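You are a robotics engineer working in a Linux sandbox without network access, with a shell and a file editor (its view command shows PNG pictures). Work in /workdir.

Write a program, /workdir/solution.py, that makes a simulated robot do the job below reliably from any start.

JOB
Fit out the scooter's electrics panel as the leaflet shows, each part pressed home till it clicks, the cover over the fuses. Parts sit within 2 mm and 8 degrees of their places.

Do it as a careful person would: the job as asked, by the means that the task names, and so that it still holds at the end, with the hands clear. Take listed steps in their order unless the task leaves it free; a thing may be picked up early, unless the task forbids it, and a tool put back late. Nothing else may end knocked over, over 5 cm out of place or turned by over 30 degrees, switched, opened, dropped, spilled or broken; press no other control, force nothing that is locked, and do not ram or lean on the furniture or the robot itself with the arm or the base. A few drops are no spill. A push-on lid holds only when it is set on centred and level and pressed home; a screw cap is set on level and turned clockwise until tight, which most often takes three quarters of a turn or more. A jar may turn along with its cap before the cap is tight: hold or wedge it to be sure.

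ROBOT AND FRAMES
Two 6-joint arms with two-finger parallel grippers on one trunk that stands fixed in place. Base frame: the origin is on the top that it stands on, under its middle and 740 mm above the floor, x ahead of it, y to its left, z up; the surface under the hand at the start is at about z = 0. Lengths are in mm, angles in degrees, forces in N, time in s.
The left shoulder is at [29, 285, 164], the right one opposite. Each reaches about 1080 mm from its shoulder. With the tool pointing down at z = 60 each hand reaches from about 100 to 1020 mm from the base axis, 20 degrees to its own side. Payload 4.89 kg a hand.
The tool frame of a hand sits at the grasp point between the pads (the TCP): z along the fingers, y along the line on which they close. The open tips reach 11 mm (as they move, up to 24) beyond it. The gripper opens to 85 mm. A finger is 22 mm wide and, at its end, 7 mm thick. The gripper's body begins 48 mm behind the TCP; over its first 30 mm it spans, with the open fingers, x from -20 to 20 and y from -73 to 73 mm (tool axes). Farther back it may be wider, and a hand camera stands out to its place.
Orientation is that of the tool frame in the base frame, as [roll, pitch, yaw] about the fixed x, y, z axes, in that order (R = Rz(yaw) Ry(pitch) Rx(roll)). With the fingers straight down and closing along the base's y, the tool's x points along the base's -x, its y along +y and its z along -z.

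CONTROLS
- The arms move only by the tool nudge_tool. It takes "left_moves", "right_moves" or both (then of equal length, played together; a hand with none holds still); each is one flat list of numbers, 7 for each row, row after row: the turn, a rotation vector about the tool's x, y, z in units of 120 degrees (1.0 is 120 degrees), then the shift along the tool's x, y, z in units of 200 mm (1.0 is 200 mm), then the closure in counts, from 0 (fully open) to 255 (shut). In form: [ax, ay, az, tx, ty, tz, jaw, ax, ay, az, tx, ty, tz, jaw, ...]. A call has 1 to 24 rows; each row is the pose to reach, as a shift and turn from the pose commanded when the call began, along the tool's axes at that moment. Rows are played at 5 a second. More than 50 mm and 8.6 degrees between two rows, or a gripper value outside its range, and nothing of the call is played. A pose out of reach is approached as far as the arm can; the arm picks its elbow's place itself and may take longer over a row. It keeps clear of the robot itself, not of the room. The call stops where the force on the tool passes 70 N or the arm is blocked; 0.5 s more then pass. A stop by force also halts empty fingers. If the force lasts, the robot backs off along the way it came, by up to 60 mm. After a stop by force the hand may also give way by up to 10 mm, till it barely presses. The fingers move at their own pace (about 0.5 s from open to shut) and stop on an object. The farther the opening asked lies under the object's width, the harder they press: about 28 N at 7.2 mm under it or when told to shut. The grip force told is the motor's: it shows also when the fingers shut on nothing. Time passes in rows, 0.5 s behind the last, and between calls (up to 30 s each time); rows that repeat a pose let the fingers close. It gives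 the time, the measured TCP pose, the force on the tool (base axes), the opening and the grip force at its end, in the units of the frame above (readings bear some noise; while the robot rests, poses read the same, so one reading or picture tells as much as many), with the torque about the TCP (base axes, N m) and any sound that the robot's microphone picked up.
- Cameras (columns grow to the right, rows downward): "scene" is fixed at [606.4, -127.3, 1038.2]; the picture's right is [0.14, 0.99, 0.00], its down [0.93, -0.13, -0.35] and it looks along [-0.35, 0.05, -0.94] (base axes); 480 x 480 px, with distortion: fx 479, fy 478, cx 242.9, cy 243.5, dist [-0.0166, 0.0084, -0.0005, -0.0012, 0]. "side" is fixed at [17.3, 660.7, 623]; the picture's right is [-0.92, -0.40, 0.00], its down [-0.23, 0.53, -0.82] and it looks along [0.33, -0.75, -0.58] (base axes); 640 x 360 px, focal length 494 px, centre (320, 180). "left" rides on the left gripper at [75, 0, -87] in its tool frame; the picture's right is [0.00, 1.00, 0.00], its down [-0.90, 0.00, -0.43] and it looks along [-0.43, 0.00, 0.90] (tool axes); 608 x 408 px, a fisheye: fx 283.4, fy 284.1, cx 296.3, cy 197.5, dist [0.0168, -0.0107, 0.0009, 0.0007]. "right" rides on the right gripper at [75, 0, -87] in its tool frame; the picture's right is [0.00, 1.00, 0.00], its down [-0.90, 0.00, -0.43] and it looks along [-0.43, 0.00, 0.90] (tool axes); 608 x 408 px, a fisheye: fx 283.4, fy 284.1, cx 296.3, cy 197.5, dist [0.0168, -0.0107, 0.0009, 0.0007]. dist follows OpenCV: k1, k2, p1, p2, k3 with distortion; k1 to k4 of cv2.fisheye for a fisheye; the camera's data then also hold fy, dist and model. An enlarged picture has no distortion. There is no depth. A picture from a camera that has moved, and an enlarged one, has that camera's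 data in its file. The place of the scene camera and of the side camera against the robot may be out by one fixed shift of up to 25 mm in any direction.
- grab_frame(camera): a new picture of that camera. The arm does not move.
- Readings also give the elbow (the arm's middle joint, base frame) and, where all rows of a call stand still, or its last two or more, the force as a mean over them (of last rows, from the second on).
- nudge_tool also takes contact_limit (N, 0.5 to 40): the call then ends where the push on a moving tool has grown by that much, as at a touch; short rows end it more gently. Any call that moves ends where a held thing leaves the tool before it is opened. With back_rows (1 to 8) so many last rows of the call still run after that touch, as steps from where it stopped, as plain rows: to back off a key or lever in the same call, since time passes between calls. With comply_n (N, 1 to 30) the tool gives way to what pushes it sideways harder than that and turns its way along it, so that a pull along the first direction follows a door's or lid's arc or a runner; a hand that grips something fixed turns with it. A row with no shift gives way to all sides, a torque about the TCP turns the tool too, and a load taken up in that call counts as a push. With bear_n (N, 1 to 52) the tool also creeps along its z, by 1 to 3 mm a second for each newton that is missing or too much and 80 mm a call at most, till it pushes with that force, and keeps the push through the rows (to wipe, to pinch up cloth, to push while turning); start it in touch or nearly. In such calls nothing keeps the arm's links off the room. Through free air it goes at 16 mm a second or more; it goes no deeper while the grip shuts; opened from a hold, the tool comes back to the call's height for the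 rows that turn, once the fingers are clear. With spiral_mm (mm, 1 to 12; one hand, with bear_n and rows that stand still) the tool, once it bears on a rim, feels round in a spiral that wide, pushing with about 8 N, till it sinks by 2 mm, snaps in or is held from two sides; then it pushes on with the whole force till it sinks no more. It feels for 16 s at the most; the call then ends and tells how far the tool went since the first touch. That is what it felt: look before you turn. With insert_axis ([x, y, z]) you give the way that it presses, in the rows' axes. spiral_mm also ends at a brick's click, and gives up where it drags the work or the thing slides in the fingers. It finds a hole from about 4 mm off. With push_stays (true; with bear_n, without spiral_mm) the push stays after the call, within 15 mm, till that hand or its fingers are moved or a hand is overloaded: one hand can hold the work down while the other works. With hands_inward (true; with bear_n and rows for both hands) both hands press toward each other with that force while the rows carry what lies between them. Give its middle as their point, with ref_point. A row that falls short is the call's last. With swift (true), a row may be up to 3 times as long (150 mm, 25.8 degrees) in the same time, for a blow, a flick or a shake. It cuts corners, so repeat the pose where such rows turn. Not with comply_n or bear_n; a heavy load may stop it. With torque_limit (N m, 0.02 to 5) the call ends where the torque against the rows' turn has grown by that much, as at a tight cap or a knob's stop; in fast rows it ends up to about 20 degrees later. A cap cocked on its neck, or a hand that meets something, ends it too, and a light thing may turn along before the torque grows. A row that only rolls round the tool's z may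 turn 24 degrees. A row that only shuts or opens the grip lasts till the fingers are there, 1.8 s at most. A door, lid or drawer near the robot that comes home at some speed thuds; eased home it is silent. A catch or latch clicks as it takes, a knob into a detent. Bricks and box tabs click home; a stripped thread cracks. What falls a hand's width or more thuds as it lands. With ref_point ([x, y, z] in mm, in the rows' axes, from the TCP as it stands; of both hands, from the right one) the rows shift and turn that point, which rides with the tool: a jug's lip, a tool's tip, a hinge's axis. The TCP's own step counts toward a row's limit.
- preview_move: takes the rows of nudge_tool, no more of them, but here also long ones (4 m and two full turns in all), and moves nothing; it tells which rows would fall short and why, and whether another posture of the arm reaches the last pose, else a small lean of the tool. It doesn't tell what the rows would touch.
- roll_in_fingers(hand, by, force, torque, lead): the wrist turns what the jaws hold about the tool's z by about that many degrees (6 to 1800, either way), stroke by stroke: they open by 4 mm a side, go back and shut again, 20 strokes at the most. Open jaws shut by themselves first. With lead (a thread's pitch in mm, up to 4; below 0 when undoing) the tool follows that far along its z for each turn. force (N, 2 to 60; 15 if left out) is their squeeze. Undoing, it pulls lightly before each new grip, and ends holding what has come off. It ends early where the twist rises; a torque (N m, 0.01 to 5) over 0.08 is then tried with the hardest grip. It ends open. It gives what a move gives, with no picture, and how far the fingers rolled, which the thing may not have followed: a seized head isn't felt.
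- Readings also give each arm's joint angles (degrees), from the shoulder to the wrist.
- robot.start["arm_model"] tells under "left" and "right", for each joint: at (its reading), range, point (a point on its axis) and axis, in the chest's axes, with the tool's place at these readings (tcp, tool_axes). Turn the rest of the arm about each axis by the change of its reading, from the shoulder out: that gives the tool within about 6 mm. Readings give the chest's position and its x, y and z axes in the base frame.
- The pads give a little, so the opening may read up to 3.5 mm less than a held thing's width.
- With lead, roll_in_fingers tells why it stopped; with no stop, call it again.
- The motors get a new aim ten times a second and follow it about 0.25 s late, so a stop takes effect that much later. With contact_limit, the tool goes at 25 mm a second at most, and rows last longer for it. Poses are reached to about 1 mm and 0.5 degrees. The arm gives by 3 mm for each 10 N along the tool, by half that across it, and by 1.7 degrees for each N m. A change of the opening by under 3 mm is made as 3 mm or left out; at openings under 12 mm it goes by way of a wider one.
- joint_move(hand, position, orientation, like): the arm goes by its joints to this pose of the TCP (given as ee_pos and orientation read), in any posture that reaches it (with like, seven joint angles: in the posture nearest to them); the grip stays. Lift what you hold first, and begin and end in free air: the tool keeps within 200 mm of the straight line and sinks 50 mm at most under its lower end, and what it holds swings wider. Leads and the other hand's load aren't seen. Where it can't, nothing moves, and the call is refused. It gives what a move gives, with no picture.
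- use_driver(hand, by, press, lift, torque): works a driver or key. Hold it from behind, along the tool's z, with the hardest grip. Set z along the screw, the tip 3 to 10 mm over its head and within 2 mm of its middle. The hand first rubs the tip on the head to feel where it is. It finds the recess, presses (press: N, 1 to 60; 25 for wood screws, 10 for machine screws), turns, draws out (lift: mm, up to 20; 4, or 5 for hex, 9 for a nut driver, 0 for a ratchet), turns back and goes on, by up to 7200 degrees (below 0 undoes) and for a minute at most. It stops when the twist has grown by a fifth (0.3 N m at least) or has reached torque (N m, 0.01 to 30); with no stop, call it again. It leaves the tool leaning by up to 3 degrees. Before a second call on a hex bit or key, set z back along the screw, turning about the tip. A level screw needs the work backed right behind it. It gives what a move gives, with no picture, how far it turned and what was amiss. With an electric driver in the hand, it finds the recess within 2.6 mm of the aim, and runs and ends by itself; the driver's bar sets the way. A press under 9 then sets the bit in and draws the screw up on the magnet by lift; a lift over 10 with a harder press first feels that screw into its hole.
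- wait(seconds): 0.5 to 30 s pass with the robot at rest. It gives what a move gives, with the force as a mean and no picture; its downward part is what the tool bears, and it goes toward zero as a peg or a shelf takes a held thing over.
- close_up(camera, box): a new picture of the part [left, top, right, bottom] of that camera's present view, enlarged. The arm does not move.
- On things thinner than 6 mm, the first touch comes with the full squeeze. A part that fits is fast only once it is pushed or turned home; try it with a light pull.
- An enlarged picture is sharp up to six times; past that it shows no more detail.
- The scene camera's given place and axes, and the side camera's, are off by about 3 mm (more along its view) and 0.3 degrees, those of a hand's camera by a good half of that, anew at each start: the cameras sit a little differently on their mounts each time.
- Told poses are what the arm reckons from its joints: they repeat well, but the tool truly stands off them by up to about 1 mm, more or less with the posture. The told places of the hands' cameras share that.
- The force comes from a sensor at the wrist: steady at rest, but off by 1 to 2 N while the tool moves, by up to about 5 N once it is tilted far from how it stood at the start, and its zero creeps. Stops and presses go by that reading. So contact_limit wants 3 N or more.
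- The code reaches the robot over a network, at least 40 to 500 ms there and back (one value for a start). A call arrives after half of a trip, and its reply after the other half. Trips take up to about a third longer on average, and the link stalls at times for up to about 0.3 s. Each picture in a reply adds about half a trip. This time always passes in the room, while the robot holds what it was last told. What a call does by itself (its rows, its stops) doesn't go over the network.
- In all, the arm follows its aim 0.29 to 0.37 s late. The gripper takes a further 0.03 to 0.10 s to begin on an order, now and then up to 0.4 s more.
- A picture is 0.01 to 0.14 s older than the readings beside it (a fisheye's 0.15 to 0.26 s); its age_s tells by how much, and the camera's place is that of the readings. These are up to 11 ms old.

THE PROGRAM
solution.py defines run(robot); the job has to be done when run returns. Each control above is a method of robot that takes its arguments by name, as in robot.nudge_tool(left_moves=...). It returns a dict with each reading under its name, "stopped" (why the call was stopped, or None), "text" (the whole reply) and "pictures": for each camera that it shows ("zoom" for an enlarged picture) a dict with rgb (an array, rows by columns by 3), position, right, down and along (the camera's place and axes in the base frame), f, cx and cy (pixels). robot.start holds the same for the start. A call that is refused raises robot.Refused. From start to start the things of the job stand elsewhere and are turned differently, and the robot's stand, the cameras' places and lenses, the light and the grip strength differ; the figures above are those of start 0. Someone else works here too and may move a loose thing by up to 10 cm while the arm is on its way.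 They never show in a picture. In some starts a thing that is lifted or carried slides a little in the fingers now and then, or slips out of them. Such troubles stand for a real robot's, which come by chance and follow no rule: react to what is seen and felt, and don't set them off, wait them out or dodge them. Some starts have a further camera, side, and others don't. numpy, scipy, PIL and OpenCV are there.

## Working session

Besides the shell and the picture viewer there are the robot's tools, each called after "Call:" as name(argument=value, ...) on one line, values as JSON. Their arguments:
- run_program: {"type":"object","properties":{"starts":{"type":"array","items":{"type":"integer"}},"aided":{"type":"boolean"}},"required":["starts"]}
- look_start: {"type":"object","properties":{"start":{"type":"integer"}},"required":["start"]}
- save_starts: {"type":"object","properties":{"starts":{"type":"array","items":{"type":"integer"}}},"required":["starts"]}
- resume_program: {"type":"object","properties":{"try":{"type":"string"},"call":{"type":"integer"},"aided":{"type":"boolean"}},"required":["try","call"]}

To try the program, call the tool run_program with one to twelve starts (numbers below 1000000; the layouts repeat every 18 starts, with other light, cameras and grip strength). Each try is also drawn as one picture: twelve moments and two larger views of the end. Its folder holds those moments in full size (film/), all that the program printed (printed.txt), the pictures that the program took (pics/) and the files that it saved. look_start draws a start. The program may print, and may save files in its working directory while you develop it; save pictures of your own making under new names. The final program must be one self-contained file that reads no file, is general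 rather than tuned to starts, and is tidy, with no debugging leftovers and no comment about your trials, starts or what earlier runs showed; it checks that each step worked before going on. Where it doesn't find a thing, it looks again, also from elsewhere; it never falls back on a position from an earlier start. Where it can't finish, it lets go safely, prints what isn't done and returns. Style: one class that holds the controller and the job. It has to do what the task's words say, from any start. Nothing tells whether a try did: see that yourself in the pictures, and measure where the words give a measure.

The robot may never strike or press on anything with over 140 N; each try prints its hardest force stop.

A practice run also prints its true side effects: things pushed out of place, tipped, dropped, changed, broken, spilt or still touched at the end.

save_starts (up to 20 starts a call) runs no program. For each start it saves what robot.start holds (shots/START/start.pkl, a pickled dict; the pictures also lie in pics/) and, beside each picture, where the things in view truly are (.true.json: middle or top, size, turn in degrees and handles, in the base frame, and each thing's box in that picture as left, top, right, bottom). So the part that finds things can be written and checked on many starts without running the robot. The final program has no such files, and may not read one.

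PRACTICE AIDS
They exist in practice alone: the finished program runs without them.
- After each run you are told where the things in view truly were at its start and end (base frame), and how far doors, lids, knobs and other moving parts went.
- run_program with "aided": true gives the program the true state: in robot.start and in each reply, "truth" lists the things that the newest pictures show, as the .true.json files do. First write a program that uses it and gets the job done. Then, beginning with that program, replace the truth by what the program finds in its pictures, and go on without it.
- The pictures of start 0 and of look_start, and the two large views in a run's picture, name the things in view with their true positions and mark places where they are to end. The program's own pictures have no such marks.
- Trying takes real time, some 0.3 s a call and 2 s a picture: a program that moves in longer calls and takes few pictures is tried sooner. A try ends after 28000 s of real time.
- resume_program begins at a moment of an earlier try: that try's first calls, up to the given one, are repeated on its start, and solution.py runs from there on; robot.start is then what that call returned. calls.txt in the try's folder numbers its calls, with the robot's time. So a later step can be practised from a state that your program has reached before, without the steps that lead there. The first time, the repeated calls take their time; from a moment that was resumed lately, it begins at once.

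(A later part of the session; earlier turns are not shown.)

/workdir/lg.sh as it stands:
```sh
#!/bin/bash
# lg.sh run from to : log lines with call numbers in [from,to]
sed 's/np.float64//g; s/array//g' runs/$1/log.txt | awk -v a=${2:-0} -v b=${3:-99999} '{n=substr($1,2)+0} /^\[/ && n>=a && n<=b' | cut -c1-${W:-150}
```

View /tmp/m.png

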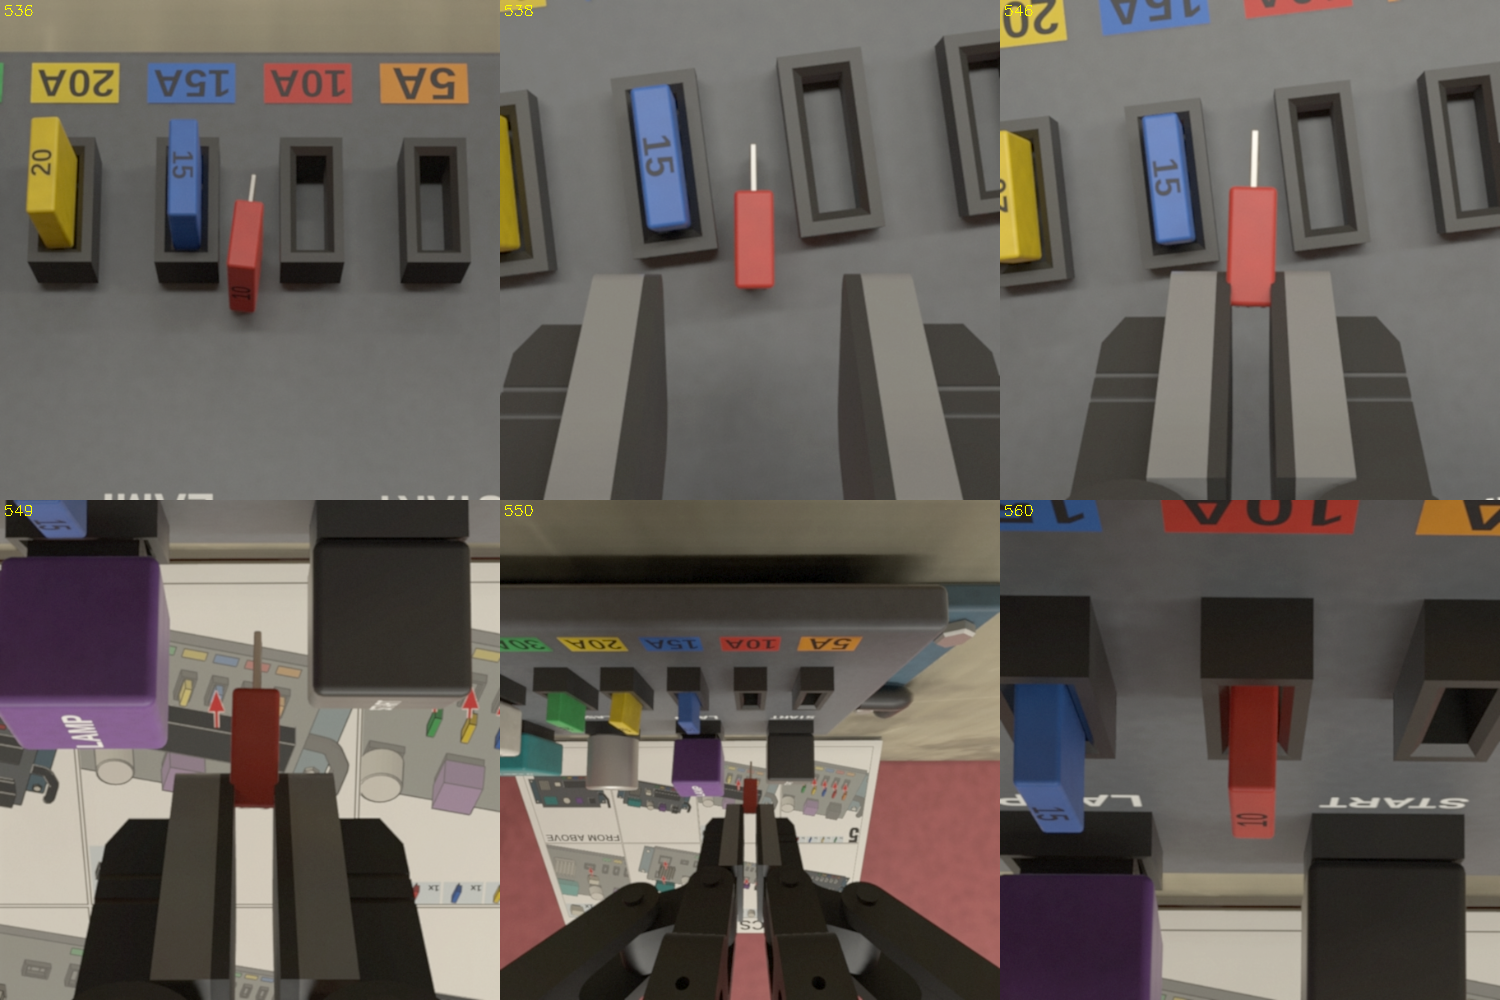

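```bash
cd /workdir && grep -h "heard" runs/01[5-9]*/log.txt | sed 's/.*heard: //' | sort | uniq -c; W=200 ./lg.sh 019_start200 30 520 | grep -v "^\[[0-9]* [0-9]*\]  \[" | grep -v "hold \|panel off\|shut \|heard: snap" | cut -c1-190 | head -150
```

```text
      1 pop', 'stops so far: 1, the hardest at 70 N']
      1 pop']
      6 snap', 'stops so far: 1, the hardest at 70 N']
      2 snap', 'stops so far: 2, the hardest at 70 N']
    272 snap']
     24 thud']
      3 thud, thud']
[32 55] identify True [552. 382.] 59 [('fuse cover', 1.02), ('voltage regulator', 0.56)] (([543.7, 378.1, 0.]), 1.0, 1.0)
[33 55] identify True [214. 335.] 20 [('flasher relay', 0.75), ('diode pack', 0.55)] (([208.4, 319.6, 15.]), -0.0, 1.0)
[34 55] identify True [448. 347.] 14 [('diode pack', 0.83), ('flasher relay', 0.65)] (([429.7, 343. , 8.]), 0.0, 1.0)
[35 55] identify True [443. 452.] 21 [('lamp relay', 0.85)] (([438.9, 468.2, 14.]), -0.0, 1.0)
[35 55] SURVEY panel [360.21 129.36 -0.] -0.12 block [290.85 -138.86] leaf [648.48 110.1 130.24] edges [781. 697. 517.] missing []
[37 70] identify True [501. 234.] 24 [('starter relay', 0.94), ('voltage regulator', 0.58)] (([522.2, 231.7, 14.]), 0.0, 1.0)
[37 70] inspected starter relay [1.05 0.48]
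[37 70] PLAN starter relay ('left', 'direct', 'tilt', 30, 'camera', 'low', 'w', 28.0, 'slack', 13, 1.0) 0.5s
[39 76] track [521.73 232.19 14.] moved [0.68 0.29] score 0.33 edges 0.81 up [0. 1. -0.]
[54 100] press to [405.06 209.34 58.88] F [-0.1 1.4 -0.6]
[59 108] PRESSED starter relay True
[62 112] SEAT starter relay True score 0.78 share 1.00 off [0.38 -0.72 -0.99]
[64 115] identify True [440. 446.] 24 [('lamp relay', 0.84)] (([437.7, 467.3, 14.]), -0.0, 1.0)
[64 115] inspected lamp relay [1.47 0.55]
[64 115] PLAN lamp relay ('left', 'direct', 'tilt', 45, 'camera', 'top', 'w', 28.0, 'slack', 13, 0.9) 0.4s
[66 119] track [437.61 467.91 14.] moved [0.59 0.06] score 0.81 edges 0.79 up [0. 1. -0.]
[81 143] press to [405.26 157.41 58.25] F [0. 0.2 -0.4]
[86 151] PRESSED lamp relay True
[89 154] SEAT lamp relay True score 0.94 share 0.81 off [0.52 -1.55 -0.36]
[91 158] identify True [226. 337.] 26 [('flasher relay', 0.88), ('diode pack', 0.5)] (([206.9, 318.8, 15.]), -0.0, 1.0)
[91 158] inspected flasher relay [1.66 0.42]
[91 158] PLAN flasher relay ('left', 'direct', 'tilt', 60, 'camera', 'top', 'w', 30.0, 'slack', 13, 1.0) 0.4s
[93 164] track [206.05 318.31 15.03] moved [1.04 0.74] score 0.19 edges 0.76 up [-0. 1. -0.]
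[108 192] press to [419.06 114.27 68.17] F [-0.2 0.5 1.8]
[113 200] PRESSED flasher relay True
[116 203] SEAT flasher relay True score 0.78 share 0.83 off [0.25 -0.88 -1.08]
[120 214] identify True [415. -105.] 33 [('voltage regulator', 0.63), ('diode pack', 0.26)] (([416.1, -106.2, -0.]), 1.0, 1.0)
[120 214] inspected voltage regulator [1.44 3.26]
[120 214] PLAN voltage regulator ('right', 'direct', 'tilt', 0, 'camera', 'low', 'w', 46.0, 'slack', 13, 0.0) 0.8s
[122 222] track [416.07 -105.74 -0.] moved [0.43 2.72] score 0.85 edges 0.69 up [0. 0. 1.]
[131 237] DROP voltage regulator [-64. -98. 60.]
[132 238] !! voltage regulator: dropped on purpose
[132 238] FIND voltage regulator
[135 240] identify False [274. 29.] 25 [('diode pack', 0.61), ('voltage regulator', 0.55)] (([282.6, 44.6, 0.]), 1.0, 0.67)
[142 256] PINPOINT voltage regulator asked [274. 30. 6.] at [295.7 29.7 13.8] panel [-64. -101. 14.] up [0. 0.51 0.86] score 0.19 edges 0.33 share 0.72 ('TRUE', [295.0, 34.0, 40.0], 0) 15s
[151 288] PINPOINT voltage regulator asked [414. 199. 30.] at [425. 187.5 17.8] panel [65. 57. 18.] up [-0.04 0.96 0.26] score 0.13 edges 0.27 share 0.70 ('TRUE', [295.0, 34.0, 40.0], 0) 15s
[158 316] PINPOINT voltage regulator asked [414. 140. 30.] at [425.3 146.5 13.6] panel [66. 16. 14.] up [0. 1. -0.] score 0.11 edges 0.25 share 0.59 ('TRUE', [295.0, 34.0, 40.0], 0) 14s
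[161 332] identify True [267. 26.] 26 [('voltage regulator', 0.58), ('diode pack', 0.3)] (([280.5, 31.5, -0.]), 1.0, 0.8)
[163 338] identify True [280. 31.] 33 [('voltage regulator', 0.67), ('diode pack', 0.63)] (([295. , 32.7, -0.]), 1.0, 0.8)
[163 338] inspected voltage regulator [14.59 7.98]
[163 338] PLAN voltage regulator None 0.6s
[163 338] DRAG voltage regulator [295.02 32.73 -0.]
[163 338] drag plan ('left', 'tilt', 0, 'way', ([-57.96, 15.53, 0.]))
[165 351]  reply stopped in row 1 (left hand): the force on the tool changed by as much as was asked; the commanded pose now lies on the row's line, as far along as the tool got []
[166 353] !! voltage regulator: the left arm did not get through
[166 353] PLAN voltage regulator None 0.6s
[166 353] DRAG voltage regulator [295.02 32.73 -0.]
[166 353] drag plan ('right', 'tilt', 0, 'way', ([-57.96, 15.53, 0.]))
[169 369]  reply stopped in row 1 (right hand): the force on the tool changed by as much as was asked; the commanded pose now lies on the row's line, as far along as the tool got []
[170 370] !! voltage regulator: the right arm did not get through
[170 370] PLAN voltage regulator None 0.6s
[170 370] DRAG voltage regulator [295.02 32.73 -0.]
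[170 370] drag plan ('left', 'tilt', 0, 'way', ([-57.96, 15.53, 0.]))
[173 387]  reply stopped in row 1 (left hand): the force on the tool changed by as much as was asked; the commanded pose now lies on the row's line, as far along as the tool got []
[174 388] !! voltage regulator: the left arm did not get through
[174 388] PLAN voltage regulator None 0.7s
[174 388] DRAG voltage regulator [295.02 32.73 -0.]
[174 388] drag plan ('right', 'tilt', 0, 'way', ([-57.96, 15.53, 0.]))
[177 405]  reply stopped in row 1 (right hand): the force on the tool changed by as much as was asked; the commanded pose now lies on the row's line, as far along as the tool got []
[178 407] !! voltage regulator: the right arm did not get through
[178 407] PLAN voltage regulator None 0.6s
[178 407] DRAG voltage regulator [295.02 32.73 -0.]
[178 407] drag plan ('left', 'tilt', 0, 'way', ([-57.96, 15.53, 0.]))
[181 423]  reply stopped in row 1 (left hand): the force on the tool changed by as much as was asked; the commanded pose now lies on the row's line, as far along as the tool got []
[182 424] !! voltage regulator: the left arm did not get through
[182 424] PLAN voltage regulator None 0.7s
[182 424] DRAG voltage regulator [295.02 32.73 -0.]
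[182 424] drag plan ('right', 'tilt', 0, 'way', ([-57.96, 15.53, 0.]))
[185 441]  reply stopped in row 1 (right hand): the force on the tool changed by as much as was asked; the commanded pose now lies on the row's line, as far along as the tool got []
[186 443] !! voltage regulator: the right arm did not get through
[186 443] PLAN voltage regulator None 0.7s
[186 443] DRAG voltage regulator [295.02 32.73 -0.]
[186 443] drag plan ('left', 'tilt', 0, 'way', ([-57.96, 15.53, 0.]))
[189 459]  reply stopped in row 1 (left hand): the force on the tool changed by as much as was asked; the commanded pose now lies on the row's line, as far along as the tool got []
[190 460] !! voltage regulator: the left arm did not get through
[190 460] PLAN voltage regulator None 0.8s
[190 460] DRAG voltage regulator [295.02 32.73 -0.]
[190 460] drag plan ('right', 'tilt', 0, 'way', ([-57.96, 15.53, 0.]))
[193 479]  reply stopped in row 1 (right hand): the force on the tool changed by as much as was asked; the commanded pose now lies on the row's line, as far along as the tool got []
[194 480] !! voltage regulator: the right arm did not get through
[194 480] PLAN voltage regulator None 0.9s
[194 480] DRAG voltage regulator [295.02 32.73 -0.]
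[194 480] drag plan ('left', 'tilt', 0, 'way', ([-57.96, 15.53, 0.]))
[197 498]  reply stopped in row 1 (left hand): the force on the tool changed by as much as was asked; the commanded pose now lies on the row's line, as far along as the tool got []
[198 500] !! voltage regulator: the left arm did not get through
[198 500] PLAN voltage regulator None 0.7s
[198 500] DRAG voltage regulator [295.02 32.73 -0.]
[198 500] drag plan ('right', 'tilt', 0, 'way', ([-57.96, 15.53, 0.]))
[201 517]  reply stopped in row 1 (right hand): the force on the tool changed by as much as was asked; the commanded pose now lies on the row's line, as far along as the tool got []
[202 518] !! voltage regulator: the right arm did not get through
[202 518] PLAN voltage regulator None 0.7s
[202 518] DRAG voltage regulator [295.02 32.73 -0.]
[202 518] drag plan ('left', 'tilt', 0, 'way', ([-57.96, 15.53, 0.]))
[205 536]  reply stopped in row 1 (left hand): the force on the tool changed by as much as was asked; the commanded pose now lies on the row's line, as far along as the tool got []
[206 537] !! voltage regulator: the left arm did not get through
[206 537] PLAN voltage regulator None 0.8s
[206 537] DRAG voltage regulator [295.02 32.73 -0.]
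[206 537] drag plan ('right', 'tilt', 0, 'way', ([-57.96, 15.53, 0.]))
[209 555]  reply stopped in row 1 (right hand): the force on the tool changed by as much as was asked; the commanded pose now lies on the row's line, as far along as the tool got []
[210 556] !! voltage regulator: the right arm did not get through
[210 556] PLAN voltage regulator None 0.8s
[210 556] DRAG voltage regulator [295.02 32.73 -0.]
[210 556] drag plan ('left', 'tilt', 0, 'way', ([-57.96, 15.53, 0.]))
[213 574]  reply stopped in row 1 (left hand): the force on the tool changed by as much as was asked; the commanded pose now lies on the row's line, as far along as the tool got []
[214 575] !! voltage regulator: the left arm did not get through
[214 575] PLAN voltage regulator None 0.8s
[214 575] DRAG voltage regulator [295.02 32.73 -0.]
[214 575] drag plan ('right', 'tilt', 0, 'way', ([-57.96, 15.53, 0.]))
[217 593]  reply stopped in row 1 (right hand): the force on the tool changed by as much as was asked; the commanded pose now lies on the row's line, as far along as the tool got []
[218 595] !! voltage regulator: the right arm did not get through
[218 595] PLAN voltage regulator None 0.7s
[218 595] DRAG voltage regulator [295.02 32.73 -0.]
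[218 595] drag plan ('left', 'tilt', 0, 'way', ([-57.96, 15.53, 0.]))
[221 611]  reply stopped in row 1 (left hand): the force on the tool changed by as much as was asked; the commanded pose now lies on the row's line, as far along as the tool got []
[222 613] !! voltage regulator: the left arm did not get through
[222 613] PLAN voltage regulator None 0.7s
[222 613] DRAG voltage regulator [295.02 32.73 -0.]
[222 613] drag plan ('right', 'tilt', 0, 'way', ([-57.96, 15.53, 0.]))
[225 630]  reply stopped in row 1 (right hand): the force on the tool changed by as much as was asked; the commanded pose now lies on the row's line, as far along as the tool got []
[226 632] !! voltage regulator: the right arm did not get through
[226 632] PLAN voltage regulator None 0.7s
[226 632] DRAG voltage regulator [295.02 32.73 -0.]
[226 632] drag plan ('left', 'tilt', 0, 'way', ([-57.96, 15.53, 0.]))
[229 649]  reply stopped in row 1 (left hand): the force on the tool changed by as much as was asked; the commanded pose now lies on the row's line, as far along as the tool got []
[230 650] !! voltage regulator: the left arm did not get through
[230 650] PLAN voltage regulator None 0.7s
[230 650] DRAG voltage regulator [295.02 32.73 -0.]
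[230 650] drag plan ('right', 'tilt', 0, 'way', ([-57.96, 15.53, 0.]))
[233 668]  reply stopped in row 1 (right hand): the force on the tool changed by as much as was asked; the commanded pose now lies on the row's line, as far along as the tool got []
[234 670] !! voltage regulator: the right arm did not get through
[234 670] PLAN voltage regulator None 0.7s
[234 670] DRAG voltage regulator [295.02 32.73 -0.]
[234 670] drag plan ('right', 'tilt', 0, 'way', ([-57.96, 15.53, 0.]))
[236 680]  reply stopped in row 1 (right hand): the force on the tool changed by as much as was asked; the commanded pose now lies on the row's line, as far along as the tool got []
[237 682] !! voltage regulator: the right arm did not get through
[237 682] PLAN voltage regulator None 0.7s
[237 682] DRAG voltage regulator [295.02 32.73 -0.]
[237 682] drag plan ('right', 'tilt', 0, 'way', ([-57.96, 15.53, 0.]))
[239 692]  reply stopped in row 1 (right hand): the force on the tool changed by as much as was asked; the commanded pose now lies on the row's line, as far along as the tool got []
[240 694] !! voltage regulator: the right arm did not get through
[240 694] PLAN voltage regulator None 0.7s
[240 694] DRAG voltage regulator [295.02 32.73 -0.]
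[240 694] drag plan ('left', 'tilt', 0, 'way', ([-57.96, 15.53, 0.]))
[245 717]  reply stopped in row 1 (left hand): the force on the tool changed by as much as was asked; the commanded pose now lies on the row's line, as far along as the tool got []
[246 718] !! voltage regulator: the left arm did not get through
[246 718] PLAN voltage regulator None 0.7s
[246 718] DRAG voltage regulator [295.02 32.73 -0.]
[246 718] drag plan ('right', 'tilt', 0, 'way', ([-57.96, 15.53, 0.]))
[251 742]  reply stopped in row 1 (right hand): the force on the tool changed by as much as was asked; the commanded pose now lies on the row's line, as far along as the tool got []
[252 743] !! voltage regulator: the right arm did not get through
```

```bash
cd /workdir && grep -n "pop" runs/019*/log.txt | cut -c1-250; grep -n "70 N" runs/019*/log.txt | grep -v snap | grep -v "changed by" | cut -c1-300 | head
```

```text
runs/019_start200/log.txt:829:[854 2330]  reply None ['heard: pop', 'stops so far: 1, the hardest at 70 N']
runs/019_start208/log.txt:296:[537 1084]  reply None ['heard: pop']
runs/019_start200/log.txt:634:[587 1660]  reply stopped in row 5 (left hand): the force on the tool passed its limit at 70 N (the readings are from after the stop); the commanded pose is now the measured one []
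runs/019_start200/log.txt:829:[854 2330]  reply None ['heard: pop', 'stops so far: 1, the hardest at 70 N']
runs/019_start210/log.txt:327:[568 1191]  reply stopped in row 4 (left hand): the force on the tool passed its limit at 70 N (the readings are from after the stop); the commanded pose is now the measured one []
runs/019_start210/log.txt:358:[601 1268]  reply stopped in row 12 (left hand): the force on the tool passed its limit at 70 N (the readings are from after the stop); the commanded pose is now the measured one []
```

```bash
cd /workdir && W=200 ./lg.sh 019_start200 330 1200 | grep -v "^\[[0-9]* [0-9]*\]  \[" | grep -v "hold \|panel off\|shut \|heard: snap\|DRAG volt\|PLAN voltage regulator None\|the force on the tool changed\|track \|press to\|inspected\|regulator: the" | cut -c1-190 | head -120
```

```text
[331 1078] drag plan ('right', 'tilt', 0, 'way', ([-57.96, 15.53, 0.]))
[338 1103] identify True [501. 78.] 38 [('ignition unit', 0.82)] (([500.4, 80.1, -0.]), 1.0, 1.0)
[338 1103] PLAN ignition unit ('left', 'direct', 'tilt', 0, 'camera', 'top', 'w', 40.0, 'slack', 13, 0.0) 0.5s
[361 1137] PRESSED ignition unit True
[364 1141] SEAT ignition unit True score 0.94 share 1.00 off [0.13 -0.38 -1.68]
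[366 1144] identify True [448. 347.] 21 [('diode pack', 0.88), ('voltage regulator', 0.3)] (([428.8, 342. , 8.]), -0.0, 1.0)
[366 1144] PLAN diode pack ('left', 'direct', 'tilt', 30, 'camera', 'top', 'w', 22.0, 'slack', 13, 1.7) 0.2s
[376 1167]  reply stopped in row 7 (left hand): the held thing left the tool; the commanded pose is now the measured one ['heard: thud']
[376 1167] !! diode pack: it has left the fingers
[376 1167] FIND diode pack
[379 1172] identify True [136. 79.] 16 [('diode pack', 0.81), ('voltage regulator', 0.27)] (([155.4, 76.5, 8.]), 0.0, 1.0)
[381 1177] identify True [138. 82.] 21 [('diode pack', 0.92), ('voltage regulator', 0.31)] (([155.6, 76.7, 8.]), -0.0, 1.0)
[381 1177] PLAN diode pack ('left', 'direct', 'tilt', 60, 'camera', 'top', 'w', 22.0, 'slack', 13, 3.1) 0.2s
[400 1216] PRESSED diode pack True
[403 1220] SEAT diode pack True score 0.75 share 0.78 off [0.42 0.13 0.03]
[403 1220] PLAN green fuse ('left', 'relay', 'tilt', 15, 'camera', 'low', 'w', 19.1, 'slack', 13, 5.3) 6.2s
[420 1266] laid green fuse [443.5 -88.74 2.6]
[420 1266] PLAN green fuse ('right', 'direct', 'tilt', 60, 'camera', 'top', 'w', 19.1, 'slack', 13, 2.6) 0.6s
[442 1305] PRESSED green fuse True
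[445 1308] SEAT green fuse True score 0.89 share 0.82 off [0.92 -1.31 -0.44]
[445 1308] PLAN yellow fuse ('right', 'relay', 'tilt', 0, 'camera', 'low', 'w', 19.1, 'slack', 13, 4.9) 6.1s
[462 1350] laid yellow fuse [213. 100. 2.6]
[462 1350] PLAN yellow fuse ('left', 'direct', 'tilt', 60, 'camera', 'top', 'w', 19.1, 'slack', 13, 2.6) 0.5s
[476 1384] DROP yellow fuse [-61. 24. 60.]
[477 1385] !! yellow fuse: dropped on purpose
[477 1385] FIND yellow fuse
[485 1398] PINPOINT yellow fuse asked [305. 156. 27.] at [298.5 159.8 27.3] panel [-62. 30. 27.] up [-0. 1. 0.] score 0.83 edges 0.67 share 1.00 ('TRUE', [298.0, 160.0, 27.0], 90) 3s
[485 1398] PLAN yellow fuse None 0.4s
[485 1398] DRAG yellow fuse [298.36 169.56 27.3]
[485 1398] drag plan ('left', 'tilt', 0, 'way', ([-11.91, 44.43, 0.]))
[491 1420] FIND yellow fuse
[499 1433] PINPOINT yellow fuse asked [303. 159. 27.] at [298.8 162.9 27.2] panel [-61. 33. 27.] up [0. 1. -0.] score 0.84 edges 0.71 share 1.00 ('TRUE', [299.0, 162.0, 27.0], 90) 3s
[499 1433] PLAN yellow fuse None 0.4s
[499 1433] DRAG yellow fuse [298.76 172.65 27.23]
[499 1433] drag plan ('left', 'tilt', 0, 'way', ([-11.91, 44.43, 0.]))
[508 1460] FIND yellow fuse
[517 1477] PINPOINT yellow fuse asked [300. 162. 27.] at [299.2 164.4 27.3] panel [-61. 35. 27.] up [0. 1. 0.] score 0.86 edges 0.73 share 1.00 ('TRUE', [299.0, 164.0, 27.0], 90) 4s
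[517 1477] PLAN yellow fuse None 0.5s
[517 1477] DRAG yellow fuse [299.22 174.14 27.32]
[517 1477] drag plan ('left', 'tilt', 0, 'way', ([-11.91, 44.43, 0.]))
[523 1499] FIND yellow fuse
[531 1511] PINPOINT yellow fuse asked [298. 165. 27.] at [299.1 169.1 27.4] panel [-61. 39. 27.] up [0. 1. -0.] score 0.87 edges 0.74 share 1.00 ('TRUE', [299.0, 168.0, 27.0], 90) 3s
[531 1511] PLAN yellow fuse None 0.5s
[531 1511] DRAG yellow fuse [299.06 178.85 27.36]
[531 1511] drag plan ('left', 'tilt', 0, 'way', ([-11.91, 44.43, 0.]))
[537 1535] FIND yellow fuse
[545 1549] PINPOINT yellow fuse asked [298. 170. 27.] at [298.9 172.5 27.2] panel [-61. 43. 27.] up [0. 1. -0.] score 0.85 edges 0.72 share 1.00 ('TRUE', [299.0, 172.0, 27.0], 90) 4s
[545 1549] PLAN yellow fuse None 0.5s
[545 1549] DRAG yellow fuse [298.92 182.2 27.23]
[545 1549] drag plan ('left', 'tilt', 0, 'way', ([-11.91, 44.43, 0.]))
[553 1576] FIND yellow fuse
[561 1588] PINPOINT yellow fuse asked [298. 177. 27.] at [297.5 179.8 27.3] panel [-63. 50. 27.] up [-0. 1. -0.] score 0.83 edges 0.69 share 1.00 ('TRUE', [298.0, 179.0, 27.0], 90) 4s
[561 1588] PLAN yellow fuse None 0.5s
[561 1588] DRAG yellow fuse [297.47 189.59 27.29]
[561 1588] drag plan ('right', 'tilt', 0, 'way', ([0., 75., 0.]))
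[570 1618] FIND yellow fuse
[574 1626] identify False [284. -34.] 10 [('voltage regulator', 0.61), ('fuse cover', 0.42)] (([287.3, -18.9, 22.]), 0.0, 0.6)
[580 1638] PINPOINT yellow fuse asked [300. 181. 27.] at [298.6 184. 27.4] panel [-62. 54. 27.] up [0. 1. 0.] score 0.82 edges 0.67 share 1.00 ('TRUE', [299.0, 183.0, 27.0], 90) 3s
[580 1638] PLAN yellow fuse None 0.4s
[580 1638] DRAG yellow fuse [298.66 193.78 27.38]
[580 1638] drag plan ('left', 'tilt', 0, 'way', ([-11.91, 44.43, 0.]))
[587 1660]  reply stopped in row 5 (left hand): the force on the tool passed its limit at 70 N (the readings are from after the stop); the commanded pose is now the measured one []
[588 1662] FIND yellow fuse
[596 1675] PINPOINT yellow fuse asked [299. 185. 27.] at [298.2 188. 27.2] panel [-62. 58. 27.] up [-0. 1. -0.] score 0.82 edges 0.67 share 1.00 ('TRUE', [298.0, 188.0, 27.0], 90) 3s
[596 1675] PLAN yellow fuse None 0.4s
[596 1675] DRAG yellow fuse [298.31 197.7 27.25]
[596 1675] drag plan ('left', 'tilt', 0, 'way', ([-11.91, 44.43, 0.]))
[604 1701] FIND yellow fuse
[612 1713] PINPOINT yellow fuse asked [299. 188. 27.] at [298.7 190.2 27.2] panel [-61. 60. 27.] up [-0. 1. 0.] score 0.86 edges 0.74 share 1.00 ('TRUE', [299.0, 189.0, 27.0], 90) 3s
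[612 1713] PLAN yellow fuse None 0.4s
[612 1713] DRAG yellow fuse [298.87 199.92 27.22]
[612 1713] drag plan ('left', 'tilt', 0, 'way', ([-11.91, 44.43, 0.]))
[618 1735] FIND yellow fuse
[626 1747] PINPOINT yellow fuse asked [299. 194. 27.] at [298.2 195.5 27.2] panel [-62. 66. 27.] up [-0. 1. -0.] score 0.87 edges 0.77 share 1.00 ('TRUE', [299.0, 195.0, 27.0], 90) 3s
[626 1747] PLAN yellow fuse None 0.4s
[626 1747] DRAG yellow fuse [298.38 205.29 27.24]
[626 1747] drag plan ('right', 'tilt', 0, 'way', ([-11.91, 44.43, 0.]))
[635 1778] FIND yellow fuse
[644 1795] PINPOINT yellow fuse asked [298. 203. 27.] at [298.2 206. 27.4] panel [-62. 76. 27.] up [0. 1. -0.] score 0.86 edges 0.74 share 1.00 ('TRUE', [299.0, 205.0, 27.0], 90) 3s
[644 1795] PLAN yellow fuse None 0.4s
[644 1795] DRAG yellow fuse [298.42 215.77 27.35]
[644 1795] drag plan ('right', 'tilt', 0, 'way', ([-11.91, 44.43, 0.]))
[653 1825] FIND yellow fuse
[657 1833] identify False [285. -33.] 10 [('voltage regulator', 0.59), ('fuse cover', 0.38)] (([293.7, -8.4, -0.]), 1.0, 0.72)
[663 1844] PINPOINT yellow fuse asked [297. 212. 27.] at [297.3 214.3 27.3] panel [-63. 85. 27.] up [-0. 1. 0.] score 0.85 edges 0.73 share 1.00 ('TRUE', [297.0, 214.0, 27.0], 90) 3s
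[663 1844] PLAN yellow fuse None 0.4s
[663 1844] DRAG yellow fuse [297.69 224. 27.32]
[663 1844] drag plan ('right', 'tilt', 0, 'way', ([-8.8 , 32.84, 0.]))
[673 1876] FIND yellow fuse
[678 1886] identify False [275. -33.] 17 [('voltage regulator', 0.62), ('fuse cover', 0.27)] (([285.4, -19.1, 22.]), 0.0, 0.55)
[684 1897] PINPOINT yellow fuse asked [296. 218. 27.] at [297. 221.8 27.3] panel [-63. 92. 27.] up [-0. 1. 0.] score 0.87 edges 0.76 share 1.00 ('TRUE', [297.0, 221.0, 27.0], 90) 3s
[684 1897] PLAN yellow fuse None 0.4s
[684 1897] DRAG yellow fuse [297.48 231.52 27.29]
[684 1897] drag plan ('left', 'tilt', 0, 'way', ([-8.8 , 32.84, 0.]))
[692 1920] FIND yellow fuse
[700 1933] PINPOINT yellow fuse asked [297. 227. 27.] at [296.8 229.7 27.4] panel [-64. 100. 27.] up [0. 1. -0.] score 0.85 edges 0.71 share 1.00 ('TRUE', [297.0, 229.0, 27.0], 90) 3s
[700 1933] PLAN yellow fuse None 0.4s
[700 1933] DRAG yellow fuse [296.65 239.49 27.39]
[700 1933] drag plan ('right', 'tilt', 0, 'way', ([-6.21, 23.18, 0.]))
[709 1965] FIND yellow fuse
[718 1983] PINPOINT yellow fuse asked [294. 244. 27.] at [294.3 247.3 27.4] panel [-66. 118. 27.] up [0. 1. 0.] score 0.85 edges 0.71 share 1.00 ('TRUE', [294.0, 247.0, 27.0], 90) 3s
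[718 1983] PLAN yellow fuse ('left', 'relay', 'tilt', 0, 'camera', 'low', 'w', 19.1, 'slack', 13, 7.8) 4.9s
[734 2019] laid yellow fuse [200. 188. 2.6]
[734 2019] PLAN yellow fuse ('left', 'direct', 'tilt', 60, 'camera', 'top', 'w', 19.1, 'slack', 13, 2.6) 0.5s
[754 2050] PRESSED yellow fuse True
[757 2054] SEAT yellow fuse True score 0.84 share 0.82 off [-0.14 -0.79 -0.7]
[757 2054] PLAN blue fuse ('right', 'relay', 'tilt', 15, 'camera', 'top', 'w', 19.1, 'slack', 13, 5.5) 5.3s
[775 2099] laid blue fuse [213. -100. 2.6]
[775 2099] PLAN blue fuse ('right', 'direct', 'tilt', 60, 'camera', 'top', 'w', 19.1, 'slack', 13, 2.6) 0.7s
[793 2142] laid blue fuse [200. -113. 2.6]
[793 2142] PLAN blue fuse ('left', 'direct', 'tilt', 60, 'camera', 'top', 'w', 19.1, 'slack', 13, 3.6) 0.7s
[807 2172] DROP blue fuse [-33. 56. 60.]
[808 2174] !! blue fuse: dropped on purpose
[808 2174] FIND blue fuse
[816 2186] PINPOINT blue fuse asked [327. 168. 33.] at [327.6 168. 34.5] panel [-33. 38. 35.] up [-0. 0. -1.] score 0.69 edges 0.53 share 1.00 ('TRUE', [327.0, 167.0, 34.0], 180) 3s
[816 2186] PLAN blue fuse ('left', 'relay', 'tilt', 15, 'camera', 'top', 'w', 19.1, 'slack', 13, 28.7) 6.2s
[818 2199] PLAN blue fuse None 1.7s
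[818 2199] DRAG blue fuse [327.22 167.93 44.29]
[818 2199] drag plan ('left', 'tilt', 0, 'way', ([34., 0., 0.]))
[827 2233] FIND blue fuse
```

```bash
cd /workdir && W=200 ./lg.sh 019_start200 485 492; W=200 ./lg.sh 019_start200 517 523;  W=200 ./lg.sh 019_start200 580 588; W=200 ./lg.sh 019_start200 700 709; W=200 ./lg.sh 019_start200 816 900 | grep -v "hold \|panel off\|shut " | cut -c1-170
```

```text
[485 1398] PINPOINT yellow fuse asked [305. 156. 27.] at [298.5 159.8 27.3] panel [-62. 30. 27.] up [-0. 1. 0.] score 0.83 edges 0.67 share 1.00 ('TRUE', [298.0, 160.0, 27.0], 90) 3s
[485 1398] PLAN yellow fuse None 0.4s
[485 1398] DRAG yellow fuse [298.36 169.56 27.3]
[485 1398] drag plan ('left', 'tilt', 0, 'way', ([-11.91, 44.43, 0.]))
[486 1411]  [298.6 156.6 98.9] F [0.2 0.3 -0.2] op 0.0
[487 1413]  [298.4 156.4 63.2] F [0.3 0.1 0.] op 0.0
[488 1416]  reply stopped in row 11 (left hand): the force on the tool changed by as much as was asked; the commanded pose now lies on the row's line, as far along as the tool got []
[488 1416]  [298.7 156.5 53.3] F [0.8 -0.6 0.8] op 0.0
[489 1417]  [298.7 156.4 53.1] F [-1.3 0.6 8.6] op 0.0
[490 1419]  reply stopped in row 4 (left hand): the force on the tool changed by as much as was asked; the commanded pose now lies on the row's line, as far along as the tool got []
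[490 1419]  [298.3 157.5 53.2] F [0.4 -0.6 -0.4] op 0.0
[491 1420]  [298.4 157.3 98.1] F [0.1 -0.1 -0.9] op 0.0
[491 1420] FIND yellow fuse
[517 1477] PINPOINT yellow fuse asked [300. 162. 27.] at [299.2 164.4 27.3] panel [-61. 35. 27.] up [0. 1. 0.] score 0.86 edges 0.73 share 1.00 ('TRUE', [299.0, 164.0, 27.0], 90) 4s
[517 1477] PLAN yellow fuse None 0.5s
[517 1477] DRAG yellow fuse [299.22 174.14 27.32]
[517 1477] drag plan ('left', 'tilt', 0, 'way', ([-11.91, 44.43, 0.]))
[518 1490]  [298.8 161.4 99.2] F [0.6 -0.5 -0.4] op 0.0
[519 1492]  [299.2 161.2 63.1] F [0.2 0. -0.6] op 0.0
[520 1495]  reply stopped in row 12 (left hand): the force on the tool changed by as much as was asked; the commanded pose now lies on the row's line, as far along as the tool got []
[520 1495]  [299.5 161.4 53.2] F [-0.4 0.2 -0.2] op 0.0
[521 1496]  [299.7 161.3 53.] F [-2.4 1.1 7.6] op 0.0
[522 1498]  reply stopped in row 5 (left hand): the force on the tool changed by as much as was asked; the commanded pose now lies on the row's line, as far along as the tool got []
[522 1498]  [298.8 164.6 53.3] F [-0.8 -0.1 3.4] op 0.0
[523 1499]  [298.6 164.7 98.] F [0.3 0. -0.5] op 0.0
[523 1499] FIND yellow fuse
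[580 1638] PINPOINT yellow fuse asked [300. 181. 27.] at [298.6 184. 27.4] panel [-62. 54. 27.] up [0. 1. 0.] score 0.82 edges 0.67 share 1.00 ('TRUE', [299.0, 183.0, 27.0], 90) 3s
[580 1638] PLAN yellow fuse None 0.4s
[580 1638] DRAG yellow fuse [298.66 193.78 27.38]
[580 1638] drag plan ('left', 'tilt', 0, 'way', ([-11.91, 44.43, 0.]))
[581 1650]  [298.7 179.9 99.1] F [0.3 -0.3 -0.2] op 0.0
[582 1652]  [298.4 181. 63.7] F [0.5 0.2 -0.2] op 0.0
[583 1653]  [299.6 181.2 63.] F [0. -0.2 -0.4] op 0.0
[584 1655]  [298.7 181. 62.9] F [0.1 -0.4 -0.6] op 0.0
[585 1658]  reply stopped in row 12 (left hand): the force on the tool changed by as much as was asked; the commanded pose now lies on the row's line, as far along as the tool got []
[585 1658]  [297.9 180.5 53.2] F [0.5 0.2 0.8] op 0.0
[586 1659]  [297.9 180.5 53.] F [-1.9 1.3 9.1] op 0.0
[587 1660]  reply stopped in row 5 (left hand): the force on the tool passed its limit at 70 N (the readings are from after the stop); the commanded pose is now the measured one []
[587 1660]  [296.8 186.9 53.2] F [0.3 -0.6 0.3] op 0.0
[588 1662]  [296.6 187.1 97.9] F [0.2 -0.1 -0.6] op 0.0
[588 1662] FIND yellow fuse
[700 1933] PINPOINT yellow fuse asked [297. 227. 27.] at [296.8 229.7 27.4] panel [-64. 100. 27.] up [0. 1. -0.] score 0.85 edges 0.71 share 1.00 ('TRUE', [297.0, 229.0, 27.0], 90) 3s
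[700 1933] PLAN yellow fuse None 0.4s
[700 1933] DRAG yellow fuse [296.65 239.49 27.39]
[700 1933] drag plan ('right', 'tilt', 0, 'way', ([-6.21, 23.18, 0.]))
[701 1946]  [310.5 299.5 469.1] F [0.3 -0.3 -0.5] op 84.5
[702 1951]  [296.6 227.1 99.4] F [-0.8 -0.7 -1.] op 0.0
[703 1954]  [296.9 225.9 62.8] F [-0.9 -0.8 -0.6] op 0.0
[704 1955]  [296.9 227. 62.8] F [-0.3 -0.7 -0.7] op 0.0
[705 1956]  [297.1 226.2 63.7] F [-1. -0.8 -0.6] op 0.0
[706 1960]  reply stopped in row 13 (right hand): the force on the tool changed by as much as was asked; the commanded pose now lies on the row's line, as far along as the tool got []
[706 1960]  [296.4 226.4 53.1] F [-0.7 -0.7 0.1] op 0.0
[707 1961]  [296.4 226.4 52.9] F [-1.6 -2.5 5.7] op 0.0
[708 1964]  reply stopped in row 12 (right hand): the force on the tool changed by as much as was asked; the commanded pose now lies on the row's line, as far along as the tool got []
[708 1964]  [291.9 244.3 53.] F [-0.7 0.1 -0.6] op 0.0
[709 1965]  [292. 243.9 97.8] F [-0.5 -1.1 -1.5] op 0.0
[709 1965] FIND yellow fuse
[816 2186] PINPOINT blue fuse asked [327. 168. 33.] at [327.6 168. 34.5] panel [-33. 38. 35.] up [-0. 0. -1.] score 0.69 edges 0.53 share 1.00 ('TRUE', [327.0, 167.0, 34.
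[816 2186] PLAN blue fuse ('left', 'relay', 'tilt', 15, 'camera', 'top', 'w', 19.1, 'slack', 13, 28.7) 6.2s
[818 2199] track [327.22 167.93 44.29] moved [0.36 2.68] score 0.90 edges -1.00 up [-0. 0. -1.]
[818 2199] PLAN blue fuse None 1.7s
[818 2199] DRAG blue fuse [327.22 167.93 44.29]
[818 2199] drag plan ('left', 'tilt', 0, 'way', ([34., 0., 0.]))
[819 2220]  [327.2 171.7 105.9] F [0.5 0.2 -0.6] op 0.0
[820 2222]  [327.2 173.6 107.3] F [0. 0.6 -0.5] op 0.0
[821 2225]  [326.7 173.2 71.5] F [0.2 0.6 -0.8] op 0.0
[822 2226]  [327.1 172.1 70.7] F [0.6 0.6 -0.7] op 0.0
[823 2227]  [328. 173.4 70.6] F [0.5 0.2 -0.6] op 0.0
[824 2229]  reply stopped in row 6 (left hand): the force on the tool changed by as much as was asked; the commanded pose now lies on the row's line, as far along as the 
[824 2229]  [327.1 172.5 67.4] F [0.6 0.3 0.1] op 0.0
[825 2230]  [327.1 172.5 67.1] F [-1.4 1.2 7.3] op 0.0
[826 2232]  reply stopped in row 5 (left hand): the force on the tool changed by as much as was asked; the commanded pose now lies on the row's line, as far along as the 
[826 2232]  [330.4 172.2 67.3] F [0.9 0.5 1.9] op 0.0
[827 2233]  [330. 172.1 112.] F [1. 0.5 -1.] op 0.0
[827 2233] FIND blue fuse
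[835 2244] PINPOINT blue fuse asked [329. 168. 31.] at [329.3 168.1 34.5] panel [-31. 38. 34.] up [0. -0. -1.] score 0.85 edges 0.81 share 0.97 ('TRUE', [330.0, 167.0, 34
[835 2244] PLAN blue fuse None 1.7s
[835 2244] DRAG blue fuse [329.32 168.06 44.2]
[835 2244] drag plan ('right', 'tilt', 0, 'way', ([34., 0., 0.]))
[836 2268]  [309.6 300.3 469.8] F [0.3 0.5 -0.8] op 84.5
[837 2273]  [329. 172.7 106.7] F [-1.7 -0.3 -1.4] op 0.0
[838 2275]  [328.9 172.9 70.8] F [-0.7 -0.8 -1.4] op 0.0
[839 2276]  [329.8 172.9 70.8] F [-1. -0.6 -1.1] op 0.0
[840 2278]  [329.7 174.1 71.] F [-0.9 -1.3 -1.1] op 0.0
[841 2280]  reply stopped in row 7 (right hand): the force on the tool changed by as much as was asked; the commanded pose now lies on the row's line, as far along as the
[841 2280]  [328.6 172.8 67.1] F [-0.7 -1.8 -0.5] op 0.0
[842 2281]  [328.6 173. 67.] F [-1.5 -2.7 5.1] op 0.0
[843 2283]  reply stopped in row 5 (right hand): the force on the tool changed by as much as was asked; the commanded pose now lies on the row's line, as far along as the
[843 2283]  [334.2 173. 67.5] F [-1. -0.5 0.2] op 0.0
[844 2284]  [333.9 173. 112.5] F [-1.2 -0.3 -1.5] op 0.0
[844 2284] FIND blue fuse
[853 2305] PINPOINT blue fuse asked [336. 167. 27.] at [336.8 167.7 34.6] panel [-23. 38. 35.] up [-0. -0. -1.] score 0.78 edges 0.63 share 1.00 [] 3s
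[853 2305] PLAN blue fuse None 1.8s
[853 2305] DRAG blue fuse [336.81 167.71 44.3]
[853 2305] drag plan ('left', 'tilt', 0, 'way', ([24., 0., 0.]))
[854 2330]  reply None ['heard: pop', 'stops so far: 1, the hardest at 70 N']
[854 2330]  [337.7 172.6 107.4] F [0.7 -0.3 -0.4] op 0.0
[855 2333]  [337.9 172.7 71.1] F [0.4 0.4 -1.] op 0.0
[856 2334]  reply stopped in row 5 (left hand): the force on the tool changed by as much as was asked; the commanded pose now lies on the row's line, as far along as the 
[856 2334]  [338.7 173. 67.2] F [0.7 -0.1 -0.2] op 0.0
[857 2336]  [338.8 172.9 67.] F [-1.3 0.7 7.3] op 0.0
[858 2338]  reply stopped in row 6 (left hand): the force on the tool changed by as much as was asked; the commanded pose now lies on the row's line, as far along as the 
[858 2338]  [343.5 172.5 67.4] F [-0.9 0.5 2.7] op 0.0
[859 2339]  [343.2 172.3 112.3] F [0.6 0.8 -1.] op 0.0
[859 2339] FIND blue fuse
[867 2351] PINPOINT blue fuse asked [340. 168. 27.] at [342.1 167.7 34.4] panel [-18. 38. 34.] up [-0. 0. -1.] score 0.83 edges 0.74 share 1.00 [] 4s
[867 2351] PLAN blue fuse ('left', 'relay', 'tilt', 45, 'camera', 'low', 'w', 5.2, 'slack', 7, 17.1) 7.0s
[869 2367] track [341.71 166.93 44.16] moved [0.85 0.29] score 0.86 edges -1.00 up [-0. 0. -1.]
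[869 2367] PLAN blue fuse ('left', 'relay', 'tilt', 45, 'camera', 'top', 'w', 5.2, 'slack', 4.5, 18.0) 6.5s
[872 2381] track [341.44 167.36 44.16] moved [0.51 0.29] score 0.91 edges -1.00 up [-0. 0. -1.]
[885 2409]  reply stopped in row 11 (left hand): the force on the tool changed by as much as was asked; the commanded pose now lies on the row's line, as far along as the
[887 2412] laid blue fuse [211.26 256.5 9.55]
[887 2412] PLAN blue fuse ('left', 'direct', 'tilt', 60, 'camera', 'top', 'w', 5.2, 'slack', 13, 2.2) 1.0s
[890 2420] track [212.48 256.51 9.55] moved [1.23 0.28] score 0.97 edges 0.94 up [-1. 0. 0.]
```

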